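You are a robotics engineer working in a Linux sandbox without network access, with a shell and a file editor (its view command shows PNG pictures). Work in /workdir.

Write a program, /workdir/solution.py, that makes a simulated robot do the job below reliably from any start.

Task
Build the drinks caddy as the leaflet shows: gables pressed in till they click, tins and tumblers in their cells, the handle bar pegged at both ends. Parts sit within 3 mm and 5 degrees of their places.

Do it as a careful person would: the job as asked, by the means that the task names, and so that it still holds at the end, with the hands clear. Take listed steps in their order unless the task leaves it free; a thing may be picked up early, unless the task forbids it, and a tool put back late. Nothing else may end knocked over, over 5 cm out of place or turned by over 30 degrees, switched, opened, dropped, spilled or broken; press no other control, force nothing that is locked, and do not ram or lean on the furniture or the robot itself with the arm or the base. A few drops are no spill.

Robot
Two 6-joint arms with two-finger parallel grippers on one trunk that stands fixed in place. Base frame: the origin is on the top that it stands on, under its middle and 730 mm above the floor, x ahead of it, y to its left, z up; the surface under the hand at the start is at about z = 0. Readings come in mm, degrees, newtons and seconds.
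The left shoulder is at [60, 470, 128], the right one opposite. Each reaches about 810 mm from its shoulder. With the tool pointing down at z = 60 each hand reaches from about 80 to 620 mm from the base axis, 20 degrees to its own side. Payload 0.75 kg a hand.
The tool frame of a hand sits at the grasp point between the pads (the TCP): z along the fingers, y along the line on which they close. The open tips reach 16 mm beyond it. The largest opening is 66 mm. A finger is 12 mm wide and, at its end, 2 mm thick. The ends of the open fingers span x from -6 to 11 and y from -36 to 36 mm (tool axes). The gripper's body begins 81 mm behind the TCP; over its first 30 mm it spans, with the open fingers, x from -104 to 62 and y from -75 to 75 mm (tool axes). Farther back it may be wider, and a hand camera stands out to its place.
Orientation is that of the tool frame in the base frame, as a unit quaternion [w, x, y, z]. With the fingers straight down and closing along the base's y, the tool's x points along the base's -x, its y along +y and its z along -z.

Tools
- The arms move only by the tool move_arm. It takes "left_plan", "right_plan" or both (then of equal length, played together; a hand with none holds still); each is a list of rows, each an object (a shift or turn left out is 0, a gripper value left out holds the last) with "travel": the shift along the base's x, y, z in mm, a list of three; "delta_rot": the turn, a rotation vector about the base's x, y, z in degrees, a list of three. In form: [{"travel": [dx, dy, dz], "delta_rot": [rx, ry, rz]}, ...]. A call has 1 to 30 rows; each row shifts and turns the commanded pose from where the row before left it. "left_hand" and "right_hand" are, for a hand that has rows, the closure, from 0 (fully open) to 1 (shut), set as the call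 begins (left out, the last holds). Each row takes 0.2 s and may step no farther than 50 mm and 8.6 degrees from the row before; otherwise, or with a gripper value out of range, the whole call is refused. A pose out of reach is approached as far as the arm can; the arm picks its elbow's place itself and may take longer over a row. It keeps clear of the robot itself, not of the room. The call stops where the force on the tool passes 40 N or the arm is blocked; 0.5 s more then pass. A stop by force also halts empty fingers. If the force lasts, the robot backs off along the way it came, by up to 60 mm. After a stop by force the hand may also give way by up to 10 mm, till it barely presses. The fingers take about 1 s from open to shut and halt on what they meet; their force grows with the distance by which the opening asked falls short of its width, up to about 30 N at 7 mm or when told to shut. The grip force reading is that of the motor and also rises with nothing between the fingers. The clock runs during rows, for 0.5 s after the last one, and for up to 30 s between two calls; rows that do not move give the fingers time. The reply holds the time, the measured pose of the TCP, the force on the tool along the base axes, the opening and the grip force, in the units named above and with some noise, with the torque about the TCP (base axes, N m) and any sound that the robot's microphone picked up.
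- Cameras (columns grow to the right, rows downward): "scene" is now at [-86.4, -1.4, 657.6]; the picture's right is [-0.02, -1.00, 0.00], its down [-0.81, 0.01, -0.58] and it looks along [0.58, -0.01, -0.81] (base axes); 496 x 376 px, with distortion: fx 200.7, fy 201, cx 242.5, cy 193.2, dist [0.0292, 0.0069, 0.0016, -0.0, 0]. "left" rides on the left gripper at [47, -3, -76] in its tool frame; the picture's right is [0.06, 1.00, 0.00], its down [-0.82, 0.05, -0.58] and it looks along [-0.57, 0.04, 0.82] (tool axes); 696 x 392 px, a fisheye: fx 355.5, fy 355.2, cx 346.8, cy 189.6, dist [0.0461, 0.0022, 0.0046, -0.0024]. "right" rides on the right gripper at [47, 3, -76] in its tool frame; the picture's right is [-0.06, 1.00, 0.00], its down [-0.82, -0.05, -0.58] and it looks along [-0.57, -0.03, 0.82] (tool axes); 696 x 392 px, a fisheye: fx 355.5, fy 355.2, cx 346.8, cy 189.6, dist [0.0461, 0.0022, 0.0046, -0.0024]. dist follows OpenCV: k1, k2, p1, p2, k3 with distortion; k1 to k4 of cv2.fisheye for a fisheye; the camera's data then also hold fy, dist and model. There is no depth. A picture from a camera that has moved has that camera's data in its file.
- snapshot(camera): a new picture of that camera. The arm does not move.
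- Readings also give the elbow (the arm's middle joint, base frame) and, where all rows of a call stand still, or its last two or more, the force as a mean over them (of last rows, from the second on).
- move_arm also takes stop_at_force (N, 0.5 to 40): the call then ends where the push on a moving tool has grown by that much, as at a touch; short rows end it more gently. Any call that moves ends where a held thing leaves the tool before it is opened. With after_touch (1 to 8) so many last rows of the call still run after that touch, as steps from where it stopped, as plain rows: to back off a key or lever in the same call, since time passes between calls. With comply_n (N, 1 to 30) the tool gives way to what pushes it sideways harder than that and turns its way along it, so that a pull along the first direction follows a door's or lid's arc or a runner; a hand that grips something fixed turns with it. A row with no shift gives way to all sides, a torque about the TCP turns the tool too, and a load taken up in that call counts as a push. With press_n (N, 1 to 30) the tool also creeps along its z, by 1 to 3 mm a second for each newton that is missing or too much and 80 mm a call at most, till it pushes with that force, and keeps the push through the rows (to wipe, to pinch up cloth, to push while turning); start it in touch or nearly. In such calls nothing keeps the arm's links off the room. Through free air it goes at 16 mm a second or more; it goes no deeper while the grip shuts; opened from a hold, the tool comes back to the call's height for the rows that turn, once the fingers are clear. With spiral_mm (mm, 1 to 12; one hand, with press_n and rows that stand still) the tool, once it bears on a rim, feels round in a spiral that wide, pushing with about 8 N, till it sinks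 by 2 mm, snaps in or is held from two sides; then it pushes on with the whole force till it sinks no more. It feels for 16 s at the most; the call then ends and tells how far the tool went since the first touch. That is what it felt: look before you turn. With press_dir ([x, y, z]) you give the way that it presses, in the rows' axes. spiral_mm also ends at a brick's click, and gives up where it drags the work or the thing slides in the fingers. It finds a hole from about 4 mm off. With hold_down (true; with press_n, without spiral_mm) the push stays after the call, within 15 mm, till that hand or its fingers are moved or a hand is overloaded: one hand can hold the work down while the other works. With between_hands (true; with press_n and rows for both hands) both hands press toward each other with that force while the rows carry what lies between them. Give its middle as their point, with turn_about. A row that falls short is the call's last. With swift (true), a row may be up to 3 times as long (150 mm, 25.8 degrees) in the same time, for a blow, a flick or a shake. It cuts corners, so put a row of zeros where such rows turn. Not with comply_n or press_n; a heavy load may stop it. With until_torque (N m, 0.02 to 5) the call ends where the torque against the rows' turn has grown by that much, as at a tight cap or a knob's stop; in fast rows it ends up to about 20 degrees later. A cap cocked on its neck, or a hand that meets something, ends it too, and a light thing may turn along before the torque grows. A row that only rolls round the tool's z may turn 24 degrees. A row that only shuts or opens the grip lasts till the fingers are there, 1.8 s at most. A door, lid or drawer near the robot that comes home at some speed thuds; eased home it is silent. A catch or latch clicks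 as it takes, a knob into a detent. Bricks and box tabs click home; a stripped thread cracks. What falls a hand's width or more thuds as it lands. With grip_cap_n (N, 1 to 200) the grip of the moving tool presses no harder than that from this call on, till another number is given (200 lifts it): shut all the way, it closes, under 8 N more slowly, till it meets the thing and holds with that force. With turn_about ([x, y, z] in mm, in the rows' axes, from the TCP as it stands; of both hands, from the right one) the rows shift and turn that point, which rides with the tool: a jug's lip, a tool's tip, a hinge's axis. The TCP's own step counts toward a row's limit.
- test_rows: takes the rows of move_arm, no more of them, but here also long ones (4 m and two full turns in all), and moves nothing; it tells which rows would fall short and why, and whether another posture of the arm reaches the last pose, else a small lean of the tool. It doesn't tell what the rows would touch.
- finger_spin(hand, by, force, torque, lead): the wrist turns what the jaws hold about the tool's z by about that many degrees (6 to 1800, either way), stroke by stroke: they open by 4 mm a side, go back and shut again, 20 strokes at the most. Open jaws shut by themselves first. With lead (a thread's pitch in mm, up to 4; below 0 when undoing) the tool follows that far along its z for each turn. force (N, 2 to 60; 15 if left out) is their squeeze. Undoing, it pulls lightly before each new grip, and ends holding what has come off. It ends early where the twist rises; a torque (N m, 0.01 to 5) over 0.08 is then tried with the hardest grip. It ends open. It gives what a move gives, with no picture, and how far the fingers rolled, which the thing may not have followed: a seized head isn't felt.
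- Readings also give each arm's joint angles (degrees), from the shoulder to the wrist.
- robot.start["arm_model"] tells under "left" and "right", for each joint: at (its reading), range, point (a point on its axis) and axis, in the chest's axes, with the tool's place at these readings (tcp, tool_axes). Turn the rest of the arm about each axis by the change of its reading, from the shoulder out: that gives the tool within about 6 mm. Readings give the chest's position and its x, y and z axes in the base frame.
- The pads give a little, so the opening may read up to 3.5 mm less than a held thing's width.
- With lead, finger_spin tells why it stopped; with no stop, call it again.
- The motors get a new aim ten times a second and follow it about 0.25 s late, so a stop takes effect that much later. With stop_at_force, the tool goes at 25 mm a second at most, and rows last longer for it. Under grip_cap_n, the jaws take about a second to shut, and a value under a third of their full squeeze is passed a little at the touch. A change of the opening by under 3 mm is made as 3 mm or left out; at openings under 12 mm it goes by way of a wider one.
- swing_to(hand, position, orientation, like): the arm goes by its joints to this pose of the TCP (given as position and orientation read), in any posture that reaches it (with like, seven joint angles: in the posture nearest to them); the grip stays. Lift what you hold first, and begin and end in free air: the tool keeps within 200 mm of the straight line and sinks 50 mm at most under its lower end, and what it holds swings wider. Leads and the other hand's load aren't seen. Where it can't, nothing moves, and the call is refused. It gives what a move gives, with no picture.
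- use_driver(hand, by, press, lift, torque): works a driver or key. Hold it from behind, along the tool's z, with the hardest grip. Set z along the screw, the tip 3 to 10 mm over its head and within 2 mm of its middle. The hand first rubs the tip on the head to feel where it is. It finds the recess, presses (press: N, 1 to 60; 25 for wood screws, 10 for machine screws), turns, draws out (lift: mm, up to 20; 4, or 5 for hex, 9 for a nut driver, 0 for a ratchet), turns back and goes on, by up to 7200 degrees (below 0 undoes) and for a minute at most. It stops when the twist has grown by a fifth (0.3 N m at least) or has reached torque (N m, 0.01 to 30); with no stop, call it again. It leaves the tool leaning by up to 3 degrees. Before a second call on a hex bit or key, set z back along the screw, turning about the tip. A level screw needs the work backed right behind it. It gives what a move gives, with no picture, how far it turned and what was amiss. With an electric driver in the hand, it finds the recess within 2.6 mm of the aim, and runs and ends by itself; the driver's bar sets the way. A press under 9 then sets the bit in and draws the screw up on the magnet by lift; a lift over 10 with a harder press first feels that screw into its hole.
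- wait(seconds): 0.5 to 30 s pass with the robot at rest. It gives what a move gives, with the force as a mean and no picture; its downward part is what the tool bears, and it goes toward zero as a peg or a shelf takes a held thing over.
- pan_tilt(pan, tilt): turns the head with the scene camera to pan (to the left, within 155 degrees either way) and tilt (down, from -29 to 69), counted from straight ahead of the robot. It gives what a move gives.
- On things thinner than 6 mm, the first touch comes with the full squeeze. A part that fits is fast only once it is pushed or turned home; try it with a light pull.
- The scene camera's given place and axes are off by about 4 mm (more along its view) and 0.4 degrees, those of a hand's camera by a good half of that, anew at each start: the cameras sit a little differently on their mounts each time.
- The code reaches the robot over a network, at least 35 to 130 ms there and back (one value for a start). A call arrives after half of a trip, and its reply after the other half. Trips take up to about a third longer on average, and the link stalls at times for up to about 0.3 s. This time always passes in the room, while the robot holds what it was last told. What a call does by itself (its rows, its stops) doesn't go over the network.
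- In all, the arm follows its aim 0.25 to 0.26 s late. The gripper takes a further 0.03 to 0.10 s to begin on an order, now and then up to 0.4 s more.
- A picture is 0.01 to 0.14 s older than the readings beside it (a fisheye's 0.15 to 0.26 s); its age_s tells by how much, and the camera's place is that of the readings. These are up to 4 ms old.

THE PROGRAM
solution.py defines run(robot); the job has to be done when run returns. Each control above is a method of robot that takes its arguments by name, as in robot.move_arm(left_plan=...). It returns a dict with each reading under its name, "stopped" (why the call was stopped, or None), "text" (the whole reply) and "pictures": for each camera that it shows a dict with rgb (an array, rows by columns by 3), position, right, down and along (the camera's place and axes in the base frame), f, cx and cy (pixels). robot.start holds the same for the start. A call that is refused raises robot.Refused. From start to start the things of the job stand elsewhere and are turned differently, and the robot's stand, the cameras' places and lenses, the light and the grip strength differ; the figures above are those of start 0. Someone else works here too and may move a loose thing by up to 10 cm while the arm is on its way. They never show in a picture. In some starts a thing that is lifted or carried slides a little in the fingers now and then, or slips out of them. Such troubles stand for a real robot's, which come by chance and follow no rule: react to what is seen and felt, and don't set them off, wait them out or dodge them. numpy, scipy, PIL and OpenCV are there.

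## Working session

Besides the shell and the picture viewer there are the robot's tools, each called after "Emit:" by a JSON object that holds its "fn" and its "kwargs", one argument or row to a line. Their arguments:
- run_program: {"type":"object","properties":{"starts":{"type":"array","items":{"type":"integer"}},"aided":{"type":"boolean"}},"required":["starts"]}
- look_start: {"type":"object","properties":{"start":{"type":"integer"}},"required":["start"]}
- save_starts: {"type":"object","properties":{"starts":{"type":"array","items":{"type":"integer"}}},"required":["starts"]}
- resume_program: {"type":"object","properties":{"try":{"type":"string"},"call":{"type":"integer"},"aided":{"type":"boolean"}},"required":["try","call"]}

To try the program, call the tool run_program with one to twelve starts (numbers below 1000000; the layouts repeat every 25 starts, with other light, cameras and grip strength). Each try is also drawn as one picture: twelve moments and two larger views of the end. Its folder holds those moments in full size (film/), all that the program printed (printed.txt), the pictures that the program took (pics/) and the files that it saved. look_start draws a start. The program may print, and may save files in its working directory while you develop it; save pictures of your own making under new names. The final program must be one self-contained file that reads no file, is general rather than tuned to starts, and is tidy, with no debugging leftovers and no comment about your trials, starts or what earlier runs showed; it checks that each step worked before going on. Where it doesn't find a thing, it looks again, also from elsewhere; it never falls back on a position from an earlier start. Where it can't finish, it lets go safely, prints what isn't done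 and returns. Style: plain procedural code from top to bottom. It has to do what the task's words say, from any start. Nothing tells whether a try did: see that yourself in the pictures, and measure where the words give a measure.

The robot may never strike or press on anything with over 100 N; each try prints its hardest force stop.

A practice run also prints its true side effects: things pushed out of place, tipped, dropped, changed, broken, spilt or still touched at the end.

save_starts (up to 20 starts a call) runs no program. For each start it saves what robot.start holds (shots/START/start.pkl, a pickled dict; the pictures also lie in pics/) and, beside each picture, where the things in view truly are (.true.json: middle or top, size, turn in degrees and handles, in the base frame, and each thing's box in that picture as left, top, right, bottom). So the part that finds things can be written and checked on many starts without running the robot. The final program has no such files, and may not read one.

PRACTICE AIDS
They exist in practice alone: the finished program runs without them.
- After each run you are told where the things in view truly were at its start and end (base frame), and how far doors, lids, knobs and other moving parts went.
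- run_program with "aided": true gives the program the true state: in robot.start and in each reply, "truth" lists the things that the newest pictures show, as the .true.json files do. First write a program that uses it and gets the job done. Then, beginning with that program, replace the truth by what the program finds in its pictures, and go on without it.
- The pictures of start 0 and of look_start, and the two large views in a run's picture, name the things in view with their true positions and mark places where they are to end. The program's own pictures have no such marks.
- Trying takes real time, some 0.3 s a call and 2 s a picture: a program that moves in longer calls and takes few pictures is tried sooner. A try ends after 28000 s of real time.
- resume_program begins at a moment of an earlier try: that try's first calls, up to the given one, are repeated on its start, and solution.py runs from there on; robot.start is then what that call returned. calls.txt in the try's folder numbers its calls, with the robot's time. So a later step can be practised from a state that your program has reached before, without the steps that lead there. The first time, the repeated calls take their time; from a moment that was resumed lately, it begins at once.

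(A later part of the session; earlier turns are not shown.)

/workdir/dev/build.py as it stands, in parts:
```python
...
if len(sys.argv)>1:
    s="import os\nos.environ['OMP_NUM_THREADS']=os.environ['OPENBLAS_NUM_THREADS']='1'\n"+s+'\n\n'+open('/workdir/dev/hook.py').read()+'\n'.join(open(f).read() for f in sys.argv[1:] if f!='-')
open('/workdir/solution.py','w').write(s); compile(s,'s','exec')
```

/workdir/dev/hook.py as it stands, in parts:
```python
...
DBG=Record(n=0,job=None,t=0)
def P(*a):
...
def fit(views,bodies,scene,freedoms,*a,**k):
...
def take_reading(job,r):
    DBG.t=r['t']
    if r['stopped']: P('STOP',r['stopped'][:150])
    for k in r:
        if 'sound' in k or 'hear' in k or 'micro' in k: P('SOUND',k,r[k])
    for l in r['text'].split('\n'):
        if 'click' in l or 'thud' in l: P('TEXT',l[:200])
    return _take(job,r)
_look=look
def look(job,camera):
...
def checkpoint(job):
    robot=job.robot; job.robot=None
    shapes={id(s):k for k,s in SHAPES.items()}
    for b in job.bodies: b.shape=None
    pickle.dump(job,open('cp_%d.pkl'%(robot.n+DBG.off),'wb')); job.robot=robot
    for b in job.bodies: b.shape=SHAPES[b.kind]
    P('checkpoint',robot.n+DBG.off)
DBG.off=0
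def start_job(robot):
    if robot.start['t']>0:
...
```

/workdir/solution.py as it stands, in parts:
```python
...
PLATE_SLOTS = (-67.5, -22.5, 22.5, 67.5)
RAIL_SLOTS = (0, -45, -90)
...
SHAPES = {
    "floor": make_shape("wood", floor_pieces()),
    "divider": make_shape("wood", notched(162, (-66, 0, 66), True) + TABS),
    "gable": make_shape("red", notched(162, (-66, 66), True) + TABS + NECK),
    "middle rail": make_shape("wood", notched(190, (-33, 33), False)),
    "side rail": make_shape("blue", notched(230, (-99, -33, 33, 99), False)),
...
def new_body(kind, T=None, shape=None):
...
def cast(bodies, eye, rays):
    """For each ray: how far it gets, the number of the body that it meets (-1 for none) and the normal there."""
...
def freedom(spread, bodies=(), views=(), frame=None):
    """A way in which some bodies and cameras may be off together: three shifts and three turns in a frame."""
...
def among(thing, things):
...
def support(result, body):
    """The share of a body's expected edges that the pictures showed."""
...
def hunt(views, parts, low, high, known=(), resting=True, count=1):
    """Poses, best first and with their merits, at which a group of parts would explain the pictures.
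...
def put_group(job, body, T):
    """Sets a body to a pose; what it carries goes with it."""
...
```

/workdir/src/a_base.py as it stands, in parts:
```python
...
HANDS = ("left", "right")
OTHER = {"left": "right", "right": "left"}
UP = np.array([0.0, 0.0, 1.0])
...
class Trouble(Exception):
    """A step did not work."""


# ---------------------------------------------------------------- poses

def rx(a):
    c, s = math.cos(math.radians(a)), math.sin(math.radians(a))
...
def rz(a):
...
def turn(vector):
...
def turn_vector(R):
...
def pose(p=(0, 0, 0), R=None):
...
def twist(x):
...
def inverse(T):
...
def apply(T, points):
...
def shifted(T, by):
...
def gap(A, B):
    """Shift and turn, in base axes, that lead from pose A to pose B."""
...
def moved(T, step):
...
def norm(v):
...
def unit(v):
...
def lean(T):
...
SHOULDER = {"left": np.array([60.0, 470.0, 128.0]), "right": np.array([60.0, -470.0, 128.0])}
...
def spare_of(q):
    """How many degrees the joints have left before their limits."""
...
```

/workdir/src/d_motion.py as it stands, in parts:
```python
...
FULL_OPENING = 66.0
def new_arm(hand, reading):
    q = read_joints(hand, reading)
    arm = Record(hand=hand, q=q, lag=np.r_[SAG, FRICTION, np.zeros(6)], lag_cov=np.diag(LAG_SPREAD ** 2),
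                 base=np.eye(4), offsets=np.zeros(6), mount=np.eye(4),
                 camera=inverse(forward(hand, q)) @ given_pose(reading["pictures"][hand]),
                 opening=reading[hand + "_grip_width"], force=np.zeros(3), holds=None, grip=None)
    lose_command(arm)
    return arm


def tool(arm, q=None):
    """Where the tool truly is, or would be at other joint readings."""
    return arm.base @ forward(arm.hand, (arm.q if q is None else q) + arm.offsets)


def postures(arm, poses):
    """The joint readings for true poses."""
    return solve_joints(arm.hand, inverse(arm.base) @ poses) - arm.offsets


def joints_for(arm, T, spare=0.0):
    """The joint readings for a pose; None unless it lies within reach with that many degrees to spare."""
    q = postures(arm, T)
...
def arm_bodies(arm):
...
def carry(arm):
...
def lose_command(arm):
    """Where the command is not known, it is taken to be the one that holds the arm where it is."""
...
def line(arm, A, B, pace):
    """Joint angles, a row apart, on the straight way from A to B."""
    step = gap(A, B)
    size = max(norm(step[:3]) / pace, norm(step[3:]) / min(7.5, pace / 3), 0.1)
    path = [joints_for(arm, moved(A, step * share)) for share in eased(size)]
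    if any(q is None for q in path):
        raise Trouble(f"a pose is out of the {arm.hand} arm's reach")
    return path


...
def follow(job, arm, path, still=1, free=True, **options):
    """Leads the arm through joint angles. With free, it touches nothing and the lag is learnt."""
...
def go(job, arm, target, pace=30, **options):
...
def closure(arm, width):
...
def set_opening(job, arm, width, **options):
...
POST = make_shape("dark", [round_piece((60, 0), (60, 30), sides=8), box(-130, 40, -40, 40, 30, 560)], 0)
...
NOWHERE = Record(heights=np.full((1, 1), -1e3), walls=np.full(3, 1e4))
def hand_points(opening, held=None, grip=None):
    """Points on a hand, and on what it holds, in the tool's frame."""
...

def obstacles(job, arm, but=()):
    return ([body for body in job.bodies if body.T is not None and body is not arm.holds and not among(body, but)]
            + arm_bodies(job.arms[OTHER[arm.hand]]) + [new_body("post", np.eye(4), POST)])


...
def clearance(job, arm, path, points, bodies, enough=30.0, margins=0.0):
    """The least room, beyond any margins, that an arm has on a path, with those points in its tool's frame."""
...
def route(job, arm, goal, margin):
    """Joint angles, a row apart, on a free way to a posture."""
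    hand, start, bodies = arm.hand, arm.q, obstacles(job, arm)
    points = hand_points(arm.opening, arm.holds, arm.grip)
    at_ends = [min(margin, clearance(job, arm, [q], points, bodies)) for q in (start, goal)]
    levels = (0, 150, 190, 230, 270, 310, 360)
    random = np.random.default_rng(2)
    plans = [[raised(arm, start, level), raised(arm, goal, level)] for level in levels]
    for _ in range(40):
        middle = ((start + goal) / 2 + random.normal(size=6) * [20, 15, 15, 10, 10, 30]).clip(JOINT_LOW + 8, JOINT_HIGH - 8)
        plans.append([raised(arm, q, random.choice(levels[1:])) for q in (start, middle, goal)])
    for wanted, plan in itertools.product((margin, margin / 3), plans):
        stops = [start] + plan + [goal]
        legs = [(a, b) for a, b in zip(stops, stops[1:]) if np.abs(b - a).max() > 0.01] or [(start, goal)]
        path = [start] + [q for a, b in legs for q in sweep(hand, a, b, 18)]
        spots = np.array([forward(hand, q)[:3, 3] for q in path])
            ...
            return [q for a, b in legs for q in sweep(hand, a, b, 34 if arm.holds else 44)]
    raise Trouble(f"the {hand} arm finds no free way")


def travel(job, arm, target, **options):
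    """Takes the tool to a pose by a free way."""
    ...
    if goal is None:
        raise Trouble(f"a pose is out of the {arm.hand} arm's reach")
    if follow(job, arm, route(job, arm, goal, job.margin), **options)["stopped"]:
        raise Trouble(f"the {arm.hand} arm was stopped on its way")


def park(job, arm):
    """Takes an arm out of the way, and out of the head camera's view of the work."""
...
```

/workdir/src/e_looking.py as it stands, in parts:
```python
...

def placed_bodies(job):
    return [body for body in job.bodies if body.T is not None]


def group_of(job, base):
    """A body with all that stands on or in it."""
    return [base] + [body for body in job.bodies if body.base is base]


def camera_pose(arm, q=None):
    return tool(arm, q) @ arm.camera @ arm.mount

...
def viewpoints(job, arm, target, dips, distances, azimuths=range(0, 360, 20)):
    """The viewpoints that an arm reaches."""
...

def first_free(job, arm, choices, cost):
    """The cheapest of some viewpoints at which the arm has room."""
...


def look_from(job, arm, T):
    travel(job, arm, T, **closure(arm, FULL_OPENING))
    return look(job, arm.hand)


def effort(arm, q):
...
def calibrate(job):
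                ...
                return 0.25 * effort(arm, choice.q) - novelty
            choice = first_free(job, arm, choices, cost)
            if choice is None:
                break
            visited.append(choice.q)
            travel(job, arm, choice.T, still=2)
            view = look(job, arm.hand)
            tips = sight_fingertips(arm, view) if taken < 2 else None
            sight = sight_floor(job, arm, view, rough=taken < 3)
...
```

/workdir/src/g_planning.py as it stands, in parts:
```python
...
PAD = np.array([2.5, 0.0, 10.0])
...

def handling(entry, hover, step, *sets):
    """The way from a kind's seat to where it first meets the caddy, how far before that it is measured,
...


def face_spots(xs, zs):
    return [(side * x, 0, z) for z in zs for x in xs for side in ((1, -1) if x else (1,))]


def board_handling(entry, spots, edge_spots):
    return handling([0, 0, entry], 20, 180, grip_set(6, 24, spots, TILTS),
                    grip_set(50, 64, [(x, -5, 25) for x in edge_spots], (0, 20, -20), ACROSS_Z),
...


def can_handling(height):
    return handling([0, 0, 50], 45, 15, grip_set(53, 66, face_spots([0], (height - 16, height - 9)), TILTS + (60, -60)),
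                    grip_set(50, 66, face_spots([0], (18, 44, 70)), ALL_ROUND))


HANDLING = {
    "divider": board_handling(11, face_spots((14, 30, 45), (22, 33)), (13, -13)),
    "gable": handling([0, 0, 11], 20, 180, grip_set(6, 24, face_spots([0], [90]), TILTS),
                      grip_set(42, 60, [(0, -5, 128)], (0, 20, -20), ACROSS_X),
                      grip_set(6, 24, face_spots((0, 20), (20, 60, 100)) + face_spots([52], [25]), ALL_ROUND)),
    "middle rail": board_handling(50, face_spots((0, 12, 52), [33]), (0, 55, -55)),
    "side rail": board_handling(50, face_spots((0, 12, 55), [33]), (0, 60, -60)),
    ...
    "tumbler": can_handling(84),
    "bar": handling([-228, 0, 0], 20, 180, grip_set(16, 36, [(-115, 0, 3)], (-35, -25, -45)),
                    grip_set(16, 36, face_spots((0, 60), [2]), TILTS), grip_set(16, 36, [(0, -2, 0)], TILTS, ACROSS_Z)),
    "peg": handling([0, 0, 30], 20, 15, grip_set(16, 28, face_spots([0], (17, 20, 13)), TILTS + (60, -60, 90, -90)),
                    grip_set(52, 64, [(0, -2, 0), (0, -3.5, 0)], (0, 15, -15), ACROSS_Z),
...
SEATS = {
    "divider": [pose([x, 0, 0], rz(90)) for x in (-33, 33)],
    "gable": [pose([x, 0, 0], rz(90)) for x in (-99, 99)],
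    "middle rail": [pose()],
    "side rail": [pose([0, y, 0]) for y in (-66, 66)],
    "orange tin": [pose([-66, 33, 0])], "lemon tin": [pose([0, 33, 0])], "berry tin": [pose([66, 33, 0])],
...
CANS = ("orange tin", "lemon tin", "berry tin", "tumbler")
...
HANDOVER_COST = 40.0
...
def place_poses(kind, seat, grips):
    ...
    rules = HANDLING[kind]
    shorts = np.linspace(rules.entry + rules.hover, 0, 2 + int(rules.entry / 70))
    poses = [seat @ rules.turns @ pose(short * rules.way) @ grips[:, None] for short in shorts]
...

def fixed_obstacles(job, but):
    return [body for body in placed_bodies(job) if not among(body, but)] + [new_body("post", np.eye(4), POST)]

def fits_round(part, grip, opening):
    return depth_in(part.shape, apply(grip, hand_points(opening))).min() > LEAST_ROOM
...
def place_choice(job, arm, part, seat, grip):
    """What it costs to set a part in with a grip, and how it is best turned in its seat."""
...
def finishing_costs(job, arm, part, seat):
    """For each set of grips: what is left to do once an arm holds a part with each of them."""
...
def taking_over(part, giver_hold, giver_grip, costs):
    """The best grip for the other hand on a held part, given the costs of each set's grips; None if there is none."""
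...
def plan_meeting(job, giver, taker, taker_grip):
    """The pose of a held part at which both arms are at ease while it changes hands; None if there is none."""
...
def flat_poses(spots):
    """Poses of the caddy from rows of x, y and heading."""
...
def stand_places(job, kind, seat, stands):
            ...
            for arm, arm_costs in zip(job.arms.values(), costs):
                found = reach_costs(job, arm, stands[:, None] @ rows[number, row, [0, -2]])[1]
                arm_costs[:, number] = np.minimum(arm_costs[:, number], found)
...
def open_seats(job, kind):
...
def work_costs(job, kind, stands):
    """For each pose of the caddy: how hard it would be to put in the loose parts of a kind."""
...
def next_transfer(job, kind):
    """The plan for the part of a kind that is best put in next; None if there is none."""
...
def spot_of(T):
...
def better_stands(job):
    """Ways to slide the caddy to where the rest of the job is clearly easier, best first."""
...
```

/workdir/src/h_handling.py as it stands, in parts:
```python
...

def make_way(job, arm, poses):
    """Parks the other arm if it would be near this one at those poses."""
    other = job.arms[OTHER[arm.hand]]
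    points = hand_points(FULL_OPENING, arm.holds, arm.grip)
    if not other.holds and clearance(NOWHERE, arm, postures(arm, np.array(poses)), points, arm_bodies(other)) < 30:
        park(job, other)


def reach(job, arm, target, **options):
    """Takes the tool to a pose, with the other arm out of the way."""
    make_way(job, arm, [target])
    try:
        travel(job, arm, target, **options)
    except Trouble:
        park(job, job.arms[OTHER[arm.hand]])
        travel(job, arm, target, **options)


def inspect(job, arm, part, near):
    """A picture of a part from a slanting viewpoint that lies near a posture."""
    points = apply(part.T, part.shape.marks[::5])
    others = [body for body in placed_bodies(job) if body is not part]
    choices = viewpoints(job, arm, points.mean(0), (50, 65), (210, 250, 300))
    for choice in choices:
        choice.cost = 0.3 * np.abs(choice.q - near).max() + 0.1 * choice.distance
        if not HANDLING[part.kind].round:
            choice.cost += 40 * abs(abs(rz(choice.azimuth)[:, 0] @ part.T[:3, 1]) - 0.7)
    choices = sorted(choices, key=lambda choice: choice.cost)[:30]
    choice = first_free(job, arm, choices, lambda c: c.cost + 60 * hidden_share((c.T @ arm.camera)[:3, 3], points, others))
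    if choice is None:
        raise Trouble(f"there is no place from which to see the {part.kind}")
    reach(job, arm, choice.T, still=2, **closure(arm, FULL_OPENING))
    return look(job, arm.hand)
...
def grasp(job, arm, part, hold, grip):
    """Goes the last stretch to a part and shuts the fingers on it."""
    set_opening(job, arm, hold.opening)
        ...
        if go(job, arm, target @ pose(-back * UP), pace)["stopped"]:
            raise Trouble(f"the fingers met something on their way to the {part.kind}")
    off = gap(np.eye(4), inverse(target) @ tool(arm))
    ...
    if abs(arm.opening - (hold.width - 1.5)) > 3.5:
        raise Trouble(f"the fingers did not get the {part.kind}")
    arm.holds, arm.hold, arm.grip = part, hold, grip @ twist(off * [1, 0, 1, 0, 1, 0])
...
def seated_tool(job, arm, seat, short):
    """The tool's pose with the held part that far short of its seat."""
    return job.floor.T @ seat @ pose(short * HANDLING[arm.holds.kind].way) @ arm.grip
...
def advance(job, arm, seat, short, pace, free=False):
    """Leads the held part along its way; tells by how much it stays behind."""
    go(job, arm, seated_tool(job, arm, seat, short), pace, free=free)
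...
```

```bash
cd /workdir && sed -i 's/stands\[:, None\] @ rows\[number, row, \[0, -2\]\]/stands[:, None] @ rows[number, row, :-1]/' src/g_planning.py && export OMP_NUM_THREADS=1 OPENBLAS_NUM_THREADS=1; (python dev/pl2.py $(seq 0 12) > v/a.txt 2>&1 & python dev/pl2.py $(seq 13 24) > v/b.txt 2>&1; wait); cat v/a.txt v/b.txt | sed -e 's/  */ /g' -e 's/\.\([] ]\)/\1/g' -e 's/ or:.*ba:/ ba:/' -e 's/di:L.. //g'
```

```text
0 [[196 36 177]>[250 40 250] 3s] ga:L23 ga:L103H2>0 mi:R30 si:R18 si:R18 ba:L44 pe:R35 pe:R135H1>0 15s
1 [[ 256 7 -158]>[ 210 0 -120] 4s] ga:L21 ga:L108H2>0 mi:R26 si:R13 si:R13 ba:L41 pe:R30 pe:R35 11s
2 [[283 25 -92]>[ 190 40 -110] 4s] ga:L13 ga:L11 mi:R27 si:R13 si:R16 ba:L38 pe:R37 pe:R60 11s
3 [[ 261 191 -124]>[ 230 140 -190] 4s] ga:L13 ga:L8 mi:L39 si:L23 si:L24 ba:L39 pe:L29 pe:L35 11s
4 [[259 29 92]>[190 40 70] 3s] ga:L13 ga:L12 mi:R27 si:R13 si:R18 ba:L41 pe:R34 pe:R137H1>0 15s
5 [[263 2 1]>[210 0 80] 4s] ga:L23 ga:L98H2>0 mi:R25 si:R12 si:R12 ba:L39 pe:R31 pe:R34 11s
6 [[ 232 62 -164]>[ 190 60 -250] 4s] ga:L13 ga:L11 mi:R29 si:R27 si:R45 ba:R38 pe:R33 pe:R60 14s
7 [[194 34 171]>[230 20 250] 4s] ga:L19 ga:L65 mi:R27 si:R13 si:R14 ba:L39 pe:R35 pe:R135H1>0 15s
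8 [[242 28 -12]>[190 20 70] 3s] ga:L19 ga:L107H2>0 mi:R26 si:R13 si:R134H0>2 ba:L38 pe:R35 pe:R40 15s
9 [[218 201 40]>[190 140 -10] 4s] ga:L14 ga:L14 mi:L39 si:L22 si:L23 ba:L39 pe:L67 pe:R142H1>0 18s
10 [[261 24 -84]>[ 250 0 -120] 4s] ga:L22 ga:L21 mi:R26 si:R13 si:R13 ba:R45 pe:R35 pe:R53 11s
11 [[ 178 -13 -103]>[ 210 0 -100] 3s] ga:L18 ga:L110H2>0 mi:R35 si:R13 si:R15 ba:L99H1>0 pe:R30 pe:R37 13s
12 [[317 87 -1]>[250 80 -90] 4s] ga:L13 ga:L10 mi:R41 si:R24 si:R33 ba:L39 pe:R34 pe:R137H2>0 16s
13 [[ 235 75 -107]>[ 190 60 -110] 4s] ga:L13 ga:L9 mi:R30 si:R16 si:R28 ba:L39 pe:L97H2>0 pe:R136H1>0 18s
14 [[ 239 158 -177]>[ 190 60 -100] 4s] ga:L13 ga:L10 mi:R30 si:R23 si:R32 ba:L38 pe:R35 pe:NONE 14s
15 [[224 24 -4]>[210 20 60] 4s] ga:L13 ga:L18 mi:R26 si:R13 si:R15 ba:L39 pe:R34 pe:R35 11s
16 [[231 72 178]>[290 60 260] 3s] ga:L13 ga:L15 mi:R40 si:R25 si:R28 ba:L37 pe:R34 pe:L43 11s
17 [[222 101 139]>[210 40 70] 4s] ga:L14 ga:L12 mi:R27 si:R13 si:R15 ba:L38 pe:R35 pe:R100H2>0 14s
18 [[ 285 -4 -105]>[ 210 -20 -130] 4s] di:L86H0>0 ga:L24 ga:L97H2>0 mi:R25 si:R13 si:R13 ba:R41 pe:R28 pe:R34 13s
19 [[ 223 91 -117]>[ 190 40 -110] 4s] ga:L14 ga:L12 mi:R27 si:R14 si:R17 ba:L38 pe:R34 pe:L35 11s
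20 [[222 67 96]>None 3s] ga:L13 ga:L11 mi:R39 si:R17 si:R27 ba:R40 pe:R34 pe:L51 11s
21 [[247 -10 -97]>[ 210 0 -130] 4s] di:L86H0>0 ga:L23 ga:L97H2>0 mi:R30 si:R12 si:R13 ba:R40 pe:R30 pe:R101H2>0 16s
22 [[284 -22 -83]>[ 250 -20 -140] 4s] ga:L14 ga:L15 mi:R26 si:R13 si:R14 ba:R39 pe:R29 pe:R34 12s
23 [[271 31 -74]>[ 250 0 -120] 4s] ga:L14 ga:L21 mi:R27 si:R13 si:R13 ba:L39 pe:R34 pe:R45 11s
24 [[260 -1 -10]>[230 0 40] 4s] ga:L18 ga:L26 mi:R32 si:R11 si:R14 ba:L46 pe:R30 pe:R31 10s
```

```bash
cd /workdir && python - <<'E'
p='src/g_planning.py'; s=open(p).read()
a=s.index('def handling('); b=s.index('def face_spots')
s=s[:a]+'''def handling(way, gates, slack, hover, step, *sets):
    """The way out of a kind's seat; how far out it passes narrow openings, and how far off it may be there;
    how far before the first it is measured; the turns that leave it the same; and its sets of grips."""
    return Record(way=np.array(way, float), gates=gates, slack=slack, hover=hover, sets=sets, round=step < 180,
                  turns=np.array([pose(R=rz(angle)) for angle in range(0, 360, step)]))


'''+s[b:]
s=s.replace("""def board_handling(entry, spots, edge_spots):
    return handling([0, 0, entry], 20, 180,""","""def board_handling(gate, slack, hover, spots, edge_spots):
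    return handling(UP, [gate], slack, hover, 180,""")
s=s.replace("handling([0, 0, 50], 45, 15,","handling(UP, [50], 2.5, 45, 15,")
s=s.replace('board_handling(11, face','board_handling(11, 1.0, 20, face').replace('handling([0, 0, 11], 20, 180,','handling(UP, [11], 1.0, 20, 180,')
s=s.replace('board_handling(50, face','board_handling(25, 1.5, 45, face')
s=s.replace('handling([-228, 0, 0], 20, 180,','handling([-1, 0, 0], [228, 30], 1.6, 20, 180,').replace('handling([0, 0, 30], 20, 15,','handling(UP, [30], 0.9, 20, 15,')
s=s.replace("np.linspace(rules.entry + rules.hover, 0, 2 + int(rules.entry / 70))","np.linspace(rules.gates[0] + rules.hover, 0, 2 + rules.gates[0] // 70)")
open(p,'w').write(s)

p='src/d_motion.py'; s=open(p).read()
s=s.replace("""            lose_command(arm)
            break
    return reading
""","""            lose_command(arm)
            break
    check_hold(arm)
    return reading


def check_hold(arm):
    if arm.holds and arm.opening < 0.4 * arm.hold.width:
        part, arm.holds = arm.holds, None
        lose(part)
        raise Trouble(f"the {part.kind} slipped out of the fingers")


def lose(part):
    part.last_spot, part.T, part.base, part.done = part.T[:3, 3], None, None, False
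""")
s=s.replace("holds=None, grip=None)\n    lose_command","holds=None, hold=None, grip=None)\n    lose_command")
open(p,'w').write(s)

p='src/e_looking.py'; s=open(p).read()
s=s.replace("""def look_from(job, arm, T):
    travel(job, arm, T, **closure(arm, FULL_OPENING))
    return look(job, arm.hand)
""","""def make_way(job, arm, poses):
    \"\"\"Parks the other arm if it would be near this one at those poses.\"\"\"
    other = job.arms[OTHER[arm.hand]]
    points = hand_points(FULL_OPENING, arm.holds, arm.grip)
    if not other.holds and clearance(NOWHERE, arm, postures(arm, np.array(poses)), points, arm_bodies(other)) < 30:
        park(job, other)


def reach(job, arm, target, **options):
    \"\"\"Takes the tool to a pose, with the other arm out of the way.\"\"\"
    make_way(job, arm, [target])
    try:
        travel(job, arm, target, still=2, **options)
    except NoWay:
        park(job, job.arms[OTHER[arm.hand]])
        travel(job, arm, target, still=2, **options)


def look_from(job, arm, choices, cost, aside=True):
    \"\"\"A picture from the cheapest of some viewpoints that an arm gets to; with aside, the other arm may have to give way.\"\"\"
    points = hand_points(FULL_OPENING)
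    bodies = fixed_obstacles(job, []) if aside else obstacles(job, arm)
    free = (choice for choice in sorted(choices, key=cost) if clearance(job, arm, [choice.q], points, bodies) >= job.margin)
    for choice in itertools.islice(free, 4):
        try:
            if norm(gap(tool(arm), choice.T)) > 8:
                (reach if aside else travel)(job, arm, choice.T, **closure(arm, FULL_OPENING))
            return look(job, arm.hand)
        except NoWay:
            continue
    raise NoWay(f"the {arm.hand} camera finds no place to look from")
""")
a=s.index('def first_free'); b=s.index('def make_way'); s=s[:a]+s[b:]
s=s.replace("travel(job, arm, target, still=2, **options)","travel(job, arm, target, **options)")
s=s.replace("""            choice = first_free(job, arm, choices, cost)
            if choice is None:
                break
            visited.append(choice.q)
            travel(job, arm, choice.T, still=2)
            view = look(job, arm.hand)
""","""            try:
                view = look_from(job, arm, choices, cost, aside=False)
            except NoWay:
                break
            visited.append(arm.q)
""")
open(p,'w').write(s)
p='src/d_motion.py'; s=open(p).read()
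s=s.replace("""raise Trouble(f"a pose is out of""","""raise NoWay(f"a pose is out of""").replace("""raise Trouble(f"the {hand} arm finds no free way")""","""raise NoWay(f"the {hand} arm finds no free way")""")
s=s.replace("route(job, arm, goal, job.margin), **options)","route(job, arm, goal, job.margin), 2, **options)")
s=s.replace("""def obstacles(job, arm, but=()):
    return ([body for body in job.bodies if body.T is not None and body is not arm.holds and not among(body, but)]
            + arm_bodies(job.arms[OTHER[arm.hand]]) + [new_body("post", np.eye(4), POST)])
""","""def placed_bodies(job):
    return [body for body in job.bodies if body.T is not None]


def fixed_obstacles(job, but):
    return [body for body in placed_bodies(job) if not among(body, but)] + [new_body("post", np.eye(4), POST)]


def obstacles(job, arm):
    return fixed_obstacles(job, [arm.holds]) + arm_bodies(job.arms[OTHER[arm.hand]])
""")
open(p,'w').write(s)
p='src/e_looking.py'; s=open(p).read()
a=s.index('def placed_bodies'); b=s.index('def group_of'); s=s[:a]+s[b:]
open(p,'w').write(s)
p='src/g_planning.py'; s=open(p).read()
a=s.index('def fixed_obstacles'); b=s.index('def fits_round'); s=s[:a]+s[b:]
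open(p,'w').write(s)
p='src/a_base.py'; s=open(p).read()
s=s.replace('''    """A step did not work."""
''','''    """A step did not work."""


class NoWay(Trouble):
    """An arm cannot get to a pose; it has not moved."""
''')
open(p,'w').write(s)
E
cat > src/h_measuring.py <<'E'


# ---------------------------------------------------------------- measuring with the hand cameras

PLAY = {"divider": [0.3, 0.3, 0.3, 1.2, 0.2, 0.2], "gable": [0.3, 0.3, 0.3, 1, 0.2, 0.2],
        "middle rail": [0.3, 0.3, 0.3, 0.5, 0.2, 0.1], "side rail": [0.3, 0.3, 0.3, 0.5, 0.2, 0.1],
        "bar": [0.7, 0.3, 0.3, 1, 0.1, 0.1], "peg": [0.5, 0.5, 1, 1, 1, 0]}
CAN_PLAY, RACK_PLAY = [1, 1, 0.3, 0.2, 0.2, 0], [3, 0.5, 0.3, 1.5, 0.2, 0.4]
SEEN = 0.25


def group_freedoms(job, base, doubt):
    """How a thing on the table, and each part that it carries, may be off."""
    group = group_of(job, base)
    swing = 1.5 * math.degrees(doubt / norm(base.shape.high - base.shape.low))
    askew = base.kind == "peg" or lean(base.T) > 3
    rise, tilt = (doubt, swing) if askew else (max(1, 0.3 * doubt), max(0.2, 0.04 * doubt))
    middle = pose(apply(base.T, (base.shape.low + base.shape.high) / 2))
    whole = freedom([doubt, doubt, rise, tilt, tilt, swing * (askew or base.kind not in CANS)], group, frame=middle)
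    return [whole] + [freedom(PLAY.get(part.kind, CAN_PLAY) if part.done else RACK_PLAY, [part]) for part in group[1:]]


def reaches_for(views, T, doubt):
    """How many pixels to either side of its expected place an edge is looked for, round by round."""
    grain = min(norm(T[:3, 3] - view.T[:3, 3]) / view.focus[0] for view in views)
    return int(min(30, max(6, 2.5 * doubt / grain))), 4, 3


def refine(job, base, views, doubt):
    """Fits a thing and what it carries to pictures. The second picture's camera may be off against the first."""
    freedoms = group_freedoms(job, base, doubt)
    freedoms += [freedom([2, 2, 2, 0.4, 0.4, 0.4], views=[view], frame=base.T) for view in views[1:]]
    return fit(views, group_of(job, base), placed_bodies(job), freedoms, reaches_for(views, base.T, doubt))


def hidden_share(eye, points, bodies):
    distances = np.linalg.norm(points - eye, axis=1)
    return (cast(bodies, eye, unit(points - eye))[0] < distances - 2).mean()


def look_at(job, arm, part, choices, aside=True):
    """A picture from one of some viewpoints that is cheap and from which little of a part is hidden."""
    points = apply(part.T, part.shape.marks[::1 + len(part.shape.marks) // 50])
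    others = [body for body in placed_bodies(job) if body is not part] + ([] if aside else arm_bodies(job.arms[OTHER[arm.hand]]))
    choices = sorted(choices, key=lambda choice: choice.cost)[:80]
    return look_from(job, arm, choices, lambda c: c.cost + 60 * hidden_share((c.T @ arm.camera)[:3, 3], points, others), aside)


def inspect(job, arm, part, near):
    """A picture of a part from a slanting viewpoint that lies near a posture."""
    choices = viewpoints(job, arm, apply(part.T, part.shape.marks).mean(0), (50, 65), (210, 250, 300))
    for choice in choices:
        choice.cost = 0.3 * np.abs(choice.q - near).max() + 0.1 * choice.distance
        if not HANDLING[part.kind].round:
            choice.cost += 40 * abs(abs(rz(choice.azimuth)[:, 0] @ part.T[:3, 1]) - 0.7)
    return look_at(job, arm, part, choices)


def watch(job, arm, focus):
    """A picture from the other hand, brought to where it sees the held part and a point from the side."""
    watcher = job.arms[OTHER[arm.hand]]
    choices = viewpoints(job, watcher, focus, (20, 35, 50), (180, 220, 270, 330), range(0, 360, 15))
    for choice in choices:
        across = abs(rz(choice.azimuth)[:, 0] @ tool(arm)[:3, 1])
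        choice.cost = 0.05 * effort(watcher, choice.q) + 0.15 * choice.distance + 50 * (1 - across) + 0.5 * abs(choice.dip - 35)
    return look_at(job, watcher, arm.holds, choices, aside=False)


def slip_freedom(arm, doubt):
    """How a held part may have slid between the pads."""
    return freedom([doubt, 0.3, doubt, 0.7, doubt, 0.7], [arm.holds], frame=tool(arm) @ pose(PAD))


def measure_hold(job, arm, doubt, watched=None):
    """Measures the caddy and the held part against the hand that holds it, with both hand cameras."""
    part, views = arm.holds, [look(job, arm.hand), watched or look(job, OTHER[arm.hand])]
    freedoms = group_freedoms(job, job.floor, doubt)
    freedoms += [freedom([3, 3, 3, 0.5, 0.5, 0.5], views=views[1:], frame=job.floor.T), slip_freedom(arm, doubt)]
    result = fit(views, group_of(job, job.floor) + [part], placed_bodies(job), freedoms, (int(4 + 3 * doubt), 4, 3))
    arm.grip = inverse(part.T) @ tool(arm)
    return result


def measure_offer(job, giver, doubt):
    """Measures a held part against the hand that is to take it over."""
    part, views = giver.holds, [look(job, OTHER[giver.hand]), look(job, giver.hand)]
    freedoms = [freedom([2, 2, 2, 0.5, 0.5, 0.5], [part], views[1:], tool(giver)), slip_freedom(giver, doubt)]
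    result = fit(views, [part], placed_bodies(job), freedoms, (int(8 + 4 * doubt), 4, 3))
    giver.grip = inverse(part.T) @ tool(giver)
    return result


# ---------------------------------------------------------------- searching with the hand cameras

def views_of(job, spot):
    """Two pictures of a spot from above, from places well apart."""
    arm = min(job.arms.values(), key=lambda arm: norm(spot - SHOULDER[arm.hand]))
    choices = viewpoints(job, arm, spot, (55, 70, 85), (270, 320))
    first = look_from(job, arm, choices, lambda c: 0.1 * effort(arm, c.q) + abs(c.dip - 75) + 0.1 * c.distance)

    def cost(choice):
        apart = norm((choice.T @ arm.camera)[:3, 3] - first.T[:3, 3])
        return 0.1 * effort(arm, choice.q) + 0.3 * abs(apart - 140) + 0.5 * abs(choice.dip - 75) + 0.1 * choice.distance

    return [first, look_from(job, arm, choices, cost)]


def find_in_views(job, part, views, spot, radius):
    """Looks for a part, lying anyhow, in pictures of a spot; tells whether it was found."""
    low, high = [spot[0] - radius, spot[1] - radius, 0], [spot[0] + radius, spot[1] + radius, 70]
    found = []
    for part.T, _ in hunt(views, [new_body(part.kind, np.eye(4))], low, high, placed_bodies(job), resting=False, count=4):
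        refine(job, part, views, 5)
        found.append((support(refine(job, part, views, 2), part), part.T))
    best = max(found, key=lambda item: item[0], default=(0, None))
    part.T = best[1] if best[0] > 0.45 else None
    return part.T is not None


def search(job, parts, spots):
    """Looks round some spots, one after the other, till those parts are found."""
    for spot in spots:
        if all(part.T is not None for part in parts):
            return
        try:
            views = views_of(job, spot)
        except NoWay:
            continue
        for part in parts:
            if part.T is None and not find_in_views(job, part, views, spot, 200):
                break
E
cat > src/i_handling.py <<'E'


# ---------------------------------------------------------------- taking and handing over

def grasp(job, arm, part, hold, grip):
    """Goes the last stretch to a part and shuts the fingers on it."""
    set_opening(job, arm, hold.opening)
    target = part.T @ grip
    for back, pace in ((24, 12), (8, 8), (0, 4)):
        stopped = go(job, arm, target @ pose(-back * UP), pace)["stopped"]
        off = gap(np.eye(4), inverse(target) @ tool(arm))
        if stopped or off[2] + back < -4:
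            raise Trouble(f"the fingers met something on their way to the {part.kind}")
    set_opening(job, arm, 0)
    if abs(arm.opening - (hold.width - 1.5)) > 3.5:
        raise Trouble(f"the fingers did not get the {part.kind}")
    arm.holds, arm.hold, arm.grip = part, hold, grip @ twist(off * [1, 0, 1, 0, 1, 0])
    part.base, part.done = None, False


def confirm(job, part, view, doubt):
    """Fits a loose part to a picture; where it does not show, it counts as lost."""
    before = part.T
    if support(refine(job, part.base or part, [view], doubt), part) < SEEN:
        part.T = before
        lose(part)
        raise Trouble(f"the {part.kind} is not where it was")


def take(job, plan):
    arm, part = plan.arm, plan.part
    confirm(job, part, inspect(job, arm, part, postures(arm, part.T @ plan.turn @ plan.grip)), 8)
    reach(job, arm, part.T @ plan.turn @ plan.grip @ pose(-50 * UP))
    confirm(job, part, look(job, arm.hand), 2)
    part.T = part.T @ plan.turn
    grasp(job, arm, part, plan.hold, plan.grip)
    go(job, arm, shifted(tool(arm), 45 * UP), 10, free=False)


def let_go(job, arm):
    arm.holds = None
    set_opening(job, arm, arm.opening + 7)
    go(job, arm, tool(arm) @ pose(-35 * UP), 10, free=False, still=2)


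def hand_over(job, giver, seat):
    """Passes the held part to the other hand, in the grip that brings it nearest to its seat; returns that arm."""
    part, taker = giver.holds, job.arms[OTHER[giver.hand]]
    over = taking_over(part, giver.hold, giver.grip, finishing_costs(job, taker, part, seat))
    meeting = plan_meeting(job, giver, taker, over.turn @ over.grip) if over else None
    if meeting is None:
        raise Trouble(f"the {part.kind} cannot change hands")
    reach(job, giver, meeting @ giver.grip)
    giver.grip = inverse(over.turn) @ giver.grip
    carry(giver)
    travel(job, taker, part.T @ over.grip @ pose(-50 * UP), **closure(taker, FULL_OPENING))
    for doubt in (4, 1.5):
        if support(measure_offer(job, giver, doubt), part) < SEEN:
            raise Trouble(f"the {part.kind} does not show in the fingers")
        go(job, taker, part.T @ over.grip @ pose(-40 * UP), 8, still=2)
    grasp(job, taker, part, over.hold, over.grip)
    let_go(job, giver)
    return taker


# ---------------------------------------------------------------- setting in

def parts_of(job, *kinds):
    return [body for body in job.bodies if body.kind in kinds]


def goal(job, part, seat):
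    """Where a part is to end. A peg goes where the bar's hole is."""
    if part.kind != "peg":
        return job.floor.T @ seat
    bar = apply(inverse(job.floor.T), parts_of(job, "bar")[0].T[:3, 3])
    return job.floor.T @ pose(bar * [1, 0, 0]) @ seat


def offset(job, part, seat):
    """How far a part is short of its seat, and how far its leading end is off to the side."""
    way = HANDLING[part.kind].way
    T = inverse(goal(job, part, seat)) @ part.T
    end = -way * (-part.shape.corners @ way).max()
    off = apply(T, end) - end
    return off @ way, norm(off - (off @ way) * way)


def seated_tool(job, arm, seat, short):
    """The tool's pose with the held part that far short of its seat."""
    return goal(job, arm.holds, seat) @ pose(short * HANDLING[arm.holds.kind].way) @ arm.grip


def advance(job, arm, seat, short, pace, free=False):
    """Leads the held part along its way; tells by how much it stays behind."""
    go(job, arm, seated_tool(job, arm, seat, short), pace, free=free)
    return offset(job, arm.holds, seat)[0] - short


def pass_gate(job, arm, seat, gate):
    """Brings the held part through a narrow opening: it is measured before it, and drawn back where it meets the rim."""
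    rules = HANDLING[arm.holds.kind]
    free, across = gate == rules.gates[0], np.cross(rules.way, [0, 1, 0])
    for attempt in range(7):
        advance(job, arm, seat, gate + 8, 8, free)
        measure_hold(job, arm, 1.5)
        aimed = seat @ pose((attempt > 2) * turn(90 * attempt * rules.way) @ across)
        for beyond in (4.5, 2, 5, 2, 5, 2):
            advance(job, arm, aimed, gate + beyond, 3, free)
            if beyond == 2 and offset(job, arm.holds, aimed)[1] < rules.slack:
                break
        if advance(job, arm, aimed, gate - 6, 3) < 3.5:
            return
    raise Trouble(f"the {arm.holds.kind} does not go in")


def press_till_click(job, arm):
    for force in (6, 12, 18, 24, 30):
        reading = bear_on(job, arm, -force * UP)
        if "click" in reading["text"] or reading["stopped"]:
            break
    bear_on(job, arm, 0 * UP)
    return "click" in reading["text"]


def set_in(job, arm, seat):
    """Leads the held part into its seat, and checks that it is there."""
    part, rules = arm.holds, HANDLING[arm.holds.kind]
    reach(job, arm, seated_tool(job, arm, seat, rules.gates[0] + rules.hover))
    measure_hold(job, arm, 4, watch(job, arm, apply(job.floor.T @ seat, rules.gates[-1] * rules.way)))
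    for gate in rules.gates:
        pass_gate(job, arm, seat, gate)
    if part.kind in CANS:
        advance(job, arm, seat, 6, 8, free=True)
        measure_hold(job, arm, 1.5)
        advance(job, arm, seat, 3, 3, free=True)
    advance(job, arm, seat, 3 if part.kind == "bar" else -1.5, 4)
    if part.kind == "gable":
        press_till_click(job, arm)
    measure_hold(job, arm, 1.5)
    if part.kind == "peg":
        draw_bar_home(job, arm, seat)


def draw_bar_home(job, arm, seat):
    """Slides the bar, by the peg that is in it, till the peg's head meets the gable."""
    bar, before = parts_of(job, "bar")[0], arm.holds.T[:3, 3]
    if not any(peg.done for peg in parts_of(job, "peg")):
        inward = -np.sign(seat[0, 3]) * job.floor.T[:3, 0]
        go(job, arm, shifted(job.floor.T @ seat @ arm.grip, inward), 2, free=False)
        bar.T = shifted(bar.T, (arm.holds.T[:3, 3] - before) @ inward * inward)


def slide_caddy(job, arm):
    """Slides the caddy, by the board that has just been set in, to where the rest of the job is easier."""
    hold = inverse(job.floor.T) @ tool(arm)
    bodies, points = fixed_obstacles(job, group_of(job, job.floor)), hand_points(arm.opening)
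    for way in better_stands(job):
        stops = [tool(arm)] + [shifted(T, (job.floor.T[2, 3] - T[2, 3] - 2) * UP) @ hold for T in flat_poses(way[[7, 15]])]
        try:
            path = [q for A, B in zip(stops, stops[1:]) for q in line(arm, A, B, 8)]
        except NoWay:
            continue
        if spare_of(np.array(path)).min() > 4 and clearance(job, arm, path[::2], points, bodies) > 5:
            park(job, job.arms[OTHER[arm.hand]])
            follow(job, arm, path, still=2, free=False)
            put_group(job, job.floor, tool(arm) @ inverse(hold))
            return True
    return False
E
rm src/h_handling.py
cat > src/k_job.py <<'E'


# ---------------------------------------------------------------- the job

def new_job(robot):
    job = Record(robot=robot, arms={hand: new_arm(hand, robot.start) for hand in HANDS}, bodies=[], margin=30.0,
                 gains={camera: [] for camera in HANDS + ("scene",)}, head_error=np.eye(4), slid=False,
                 calibration=np.zeros(39), seats=dict(SEATS), heights=np.zeros((110, 180)), walls=np.array([700.0, 570, 900]))

    def add(kind, base=None, seat=None):
        job.bodies.append(Record(kind=kind, shape=SHAPES[kind], T=None, base=base, seat=seat, done=False, last_spot=None))
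        return job.bodies[-1]

    job.floor = add("floor")
    job.racks = [add("plate rack"), add("rail rack")]
    for kind, y in zip(("divider", "divider", "gable", "gable"), PLATE_SLOTS):
        add(kind, job.racks[0], pose([0, y, 21]))
    for kind, y in zip(("middle rail", "side rail", "side rail"), RAIL_SLOTS):
        add(kind, job.racks[1], pose([0, y, 10]))
    for kind in ("bar", "orange tin", "lemon tin", "berry tin", "tumbler", "tumbler", "tumbler", "peg", "peg"):
        add(kind)
    return job


def choose_tin_side(job):
    """The empty caddy is the same both ways round; the tins get the row that is easier to reach."""
    stands = np.array([job.floor.T, job.floor.T @ pose(R=rz(180))])
    if np.argmin(sum(work_costs(job, kind, stands) for kind in CANS)):
        job.seats.update({kind: [pose(-seat[:3, 3]) for seat in job.seats[kind]] for kind in CANS})


def put_in(job, kind):
    """Puts one more part of a kind into the caddy."""
    plan = next_transfer(job, kind)
    if plan is None:
        raise Trouble(f"no arm can get at the {kind}")
    arm, part, seat = plan.arm, plan.part, plan.seat
    take(job, plan)
    for _ in range(4):
        place = place_choice(job, arm, part, seat, arm.grip)
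        if arm.hold is HANDLING[kind].sets[0] and place.cost < 2 * HANDOVER_COST:
            break
        arm = hand_over(job, arm, seat)
    else:
        raise Trouble(f"no arm can take the {kind} to its place")
    set_in(job, arm, seat @ place.turn)
    part.done, part.base, part.seat = True, job.floor, seat
    if kind == "divider" and not job.slid:
        job.slid = slide_caddy(job, arm)
    let_go(job, arm)
    refine(job, job.floor, [look(job, arm.hand)], 3)
E
cat > dev/x4.py <<'E'
def rel(job,part,seat):
    T=inverse(goal(job,part,seat))@part.T; return np.r_[T[:3,3],turn_vector(T[:3,:3])].round(1)
_advance=advance
def advance(job,arm,seat,short,pace,free=False):
    r=_advance(job,arm,seat,short,pace,free); P('  at',short,rel(job,arm.holds,seat),arm.force); DBG.seat=seat; return r
_bear=bear_on
def bear_on(job,arm,force):
    r=_bear(job,arm,force); P('  bear',force,rel(job,arm.holds,DBG.seat),arm.force); return r
_mh=measure_hold
def measure_hold(job,arm,doubt,watched=None):
    g=arm.grip; f=job.floor.T; r=_mh(job,arm,doubt,watched); P('  held moved',gap(g,arm.grip).round(1),'floor',gap(f,job.floor.T).round(1)); return r
_grasp=grasp
def grasp(job,arm,part,hold,grip):
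    P('grasp',part.kind,arm.hand,hold.width,(part.T[:3,3]).round(1),'lean %.0f'%lean(part.T),'tool',(part.T@grip)[:3,2]); _grasp(job,arm,part,hold,grip); P('  got',gap(grip,arm.grip).round(1),arm.opening)
def run(robot):
  job=start_job(robot)
  try:
    pegs=parts_of(job,'peg')
    if not any(b.done for b in job.bodies):
        search(job,pegs,[apply(job.racks[1].T,[0,0,20])]); P('pegs',[None if p.T is None else (p.T[:3,3].round(),p.T[:3,2]) for p in pegs])
    for kind in SEATS:
        if kind=='orange tin' and open_seats(job,kind): choose_tin_side(job)
        if kind=='peg':
            for p in pegs:
                if not p.done: p.T=None
            search(job,pegs,[apply(job.racks[1].T,[x,y,20]) for x,y in ((0,0),(120,80),(-120,80))]); P('pegs',[None if p.T is None else (p.T[:3,3].round(),p.T[:3,2]) for p in pegs])
        while open_seats(job,kind):
            P('====',kind); put_in(job,kind)
            P('after',[(b.kind[:3],rel(job,b,b.seat)[:3]) for b in job.bodies if b.done and b.kind==kind],spot_of(job.floor.T)); checkpoint(job)
    for a in job.arms.values(): park(job,a)
  except Exception: P(traceback.format_exc()); checkpoint(job)
E
python - <<'E'
p='/workdir/dev/hook.py'; s=open(p).read()
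s=s.replace("""    for k in r:
        if 'sound' in k or 'hear' in k or 'micro' in k: P('SOUND',k,r[k])
    for l in r['text'].split('\\n'):
        if 'click' in l or 'thud' in l: P('TEXT',l[:200])
""","""    for k in r:
        if not (k.startswith(('left_','right_','chest','head pan')) or k in ('t','stopped','text','pictures')): P('KEY',k,r[k])
    for l in r['text'].split('\\n'):
        if 'click' in l or 'thud' in l: P('TEXT',l[:200])
""")
s=s.replace("""    for b in job.bodies: b.shape=None
    pickle.dump(job,open('cp_%d.pkl'%(robot.n+DBG.off),'wb')); job.robot=robot
""","""    for b in job.bodies: b.shape=None
    keep={h:a.hold for h,a in job.arms.items()}
    for a in job.arms.values(): a.hold=[h is a.hold for h in HANDLING[a.holds.kind].sets].index(True) if a.holds else None
    pickle.dump(job,open('cp_%d.pkl'%(robot.n+DBG.off),'wb')); job.robot=robot
    for h,a in job.arms.items(): a.hold=keep[h]
""")
s=s.replace("""        for b in job.bodies: b.shape=SHAPES[b.kind]
        return job""","""        for b in job.bodies: b.shape=SHAPES[b.kind]
        for a in job.arms.values(): a.hold=HANDLING[a.holds.kind].sets[a.hold] if a.holds else None
        return job""")
open(p,'w').write(s)
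E
python dev/build.py dev/x4.py && python -c "
import ast,sys
exec(open('solution.py').read())
" && python -m pyflakes solution.py 2>/dev/null | head
```

```text
(no output)
```

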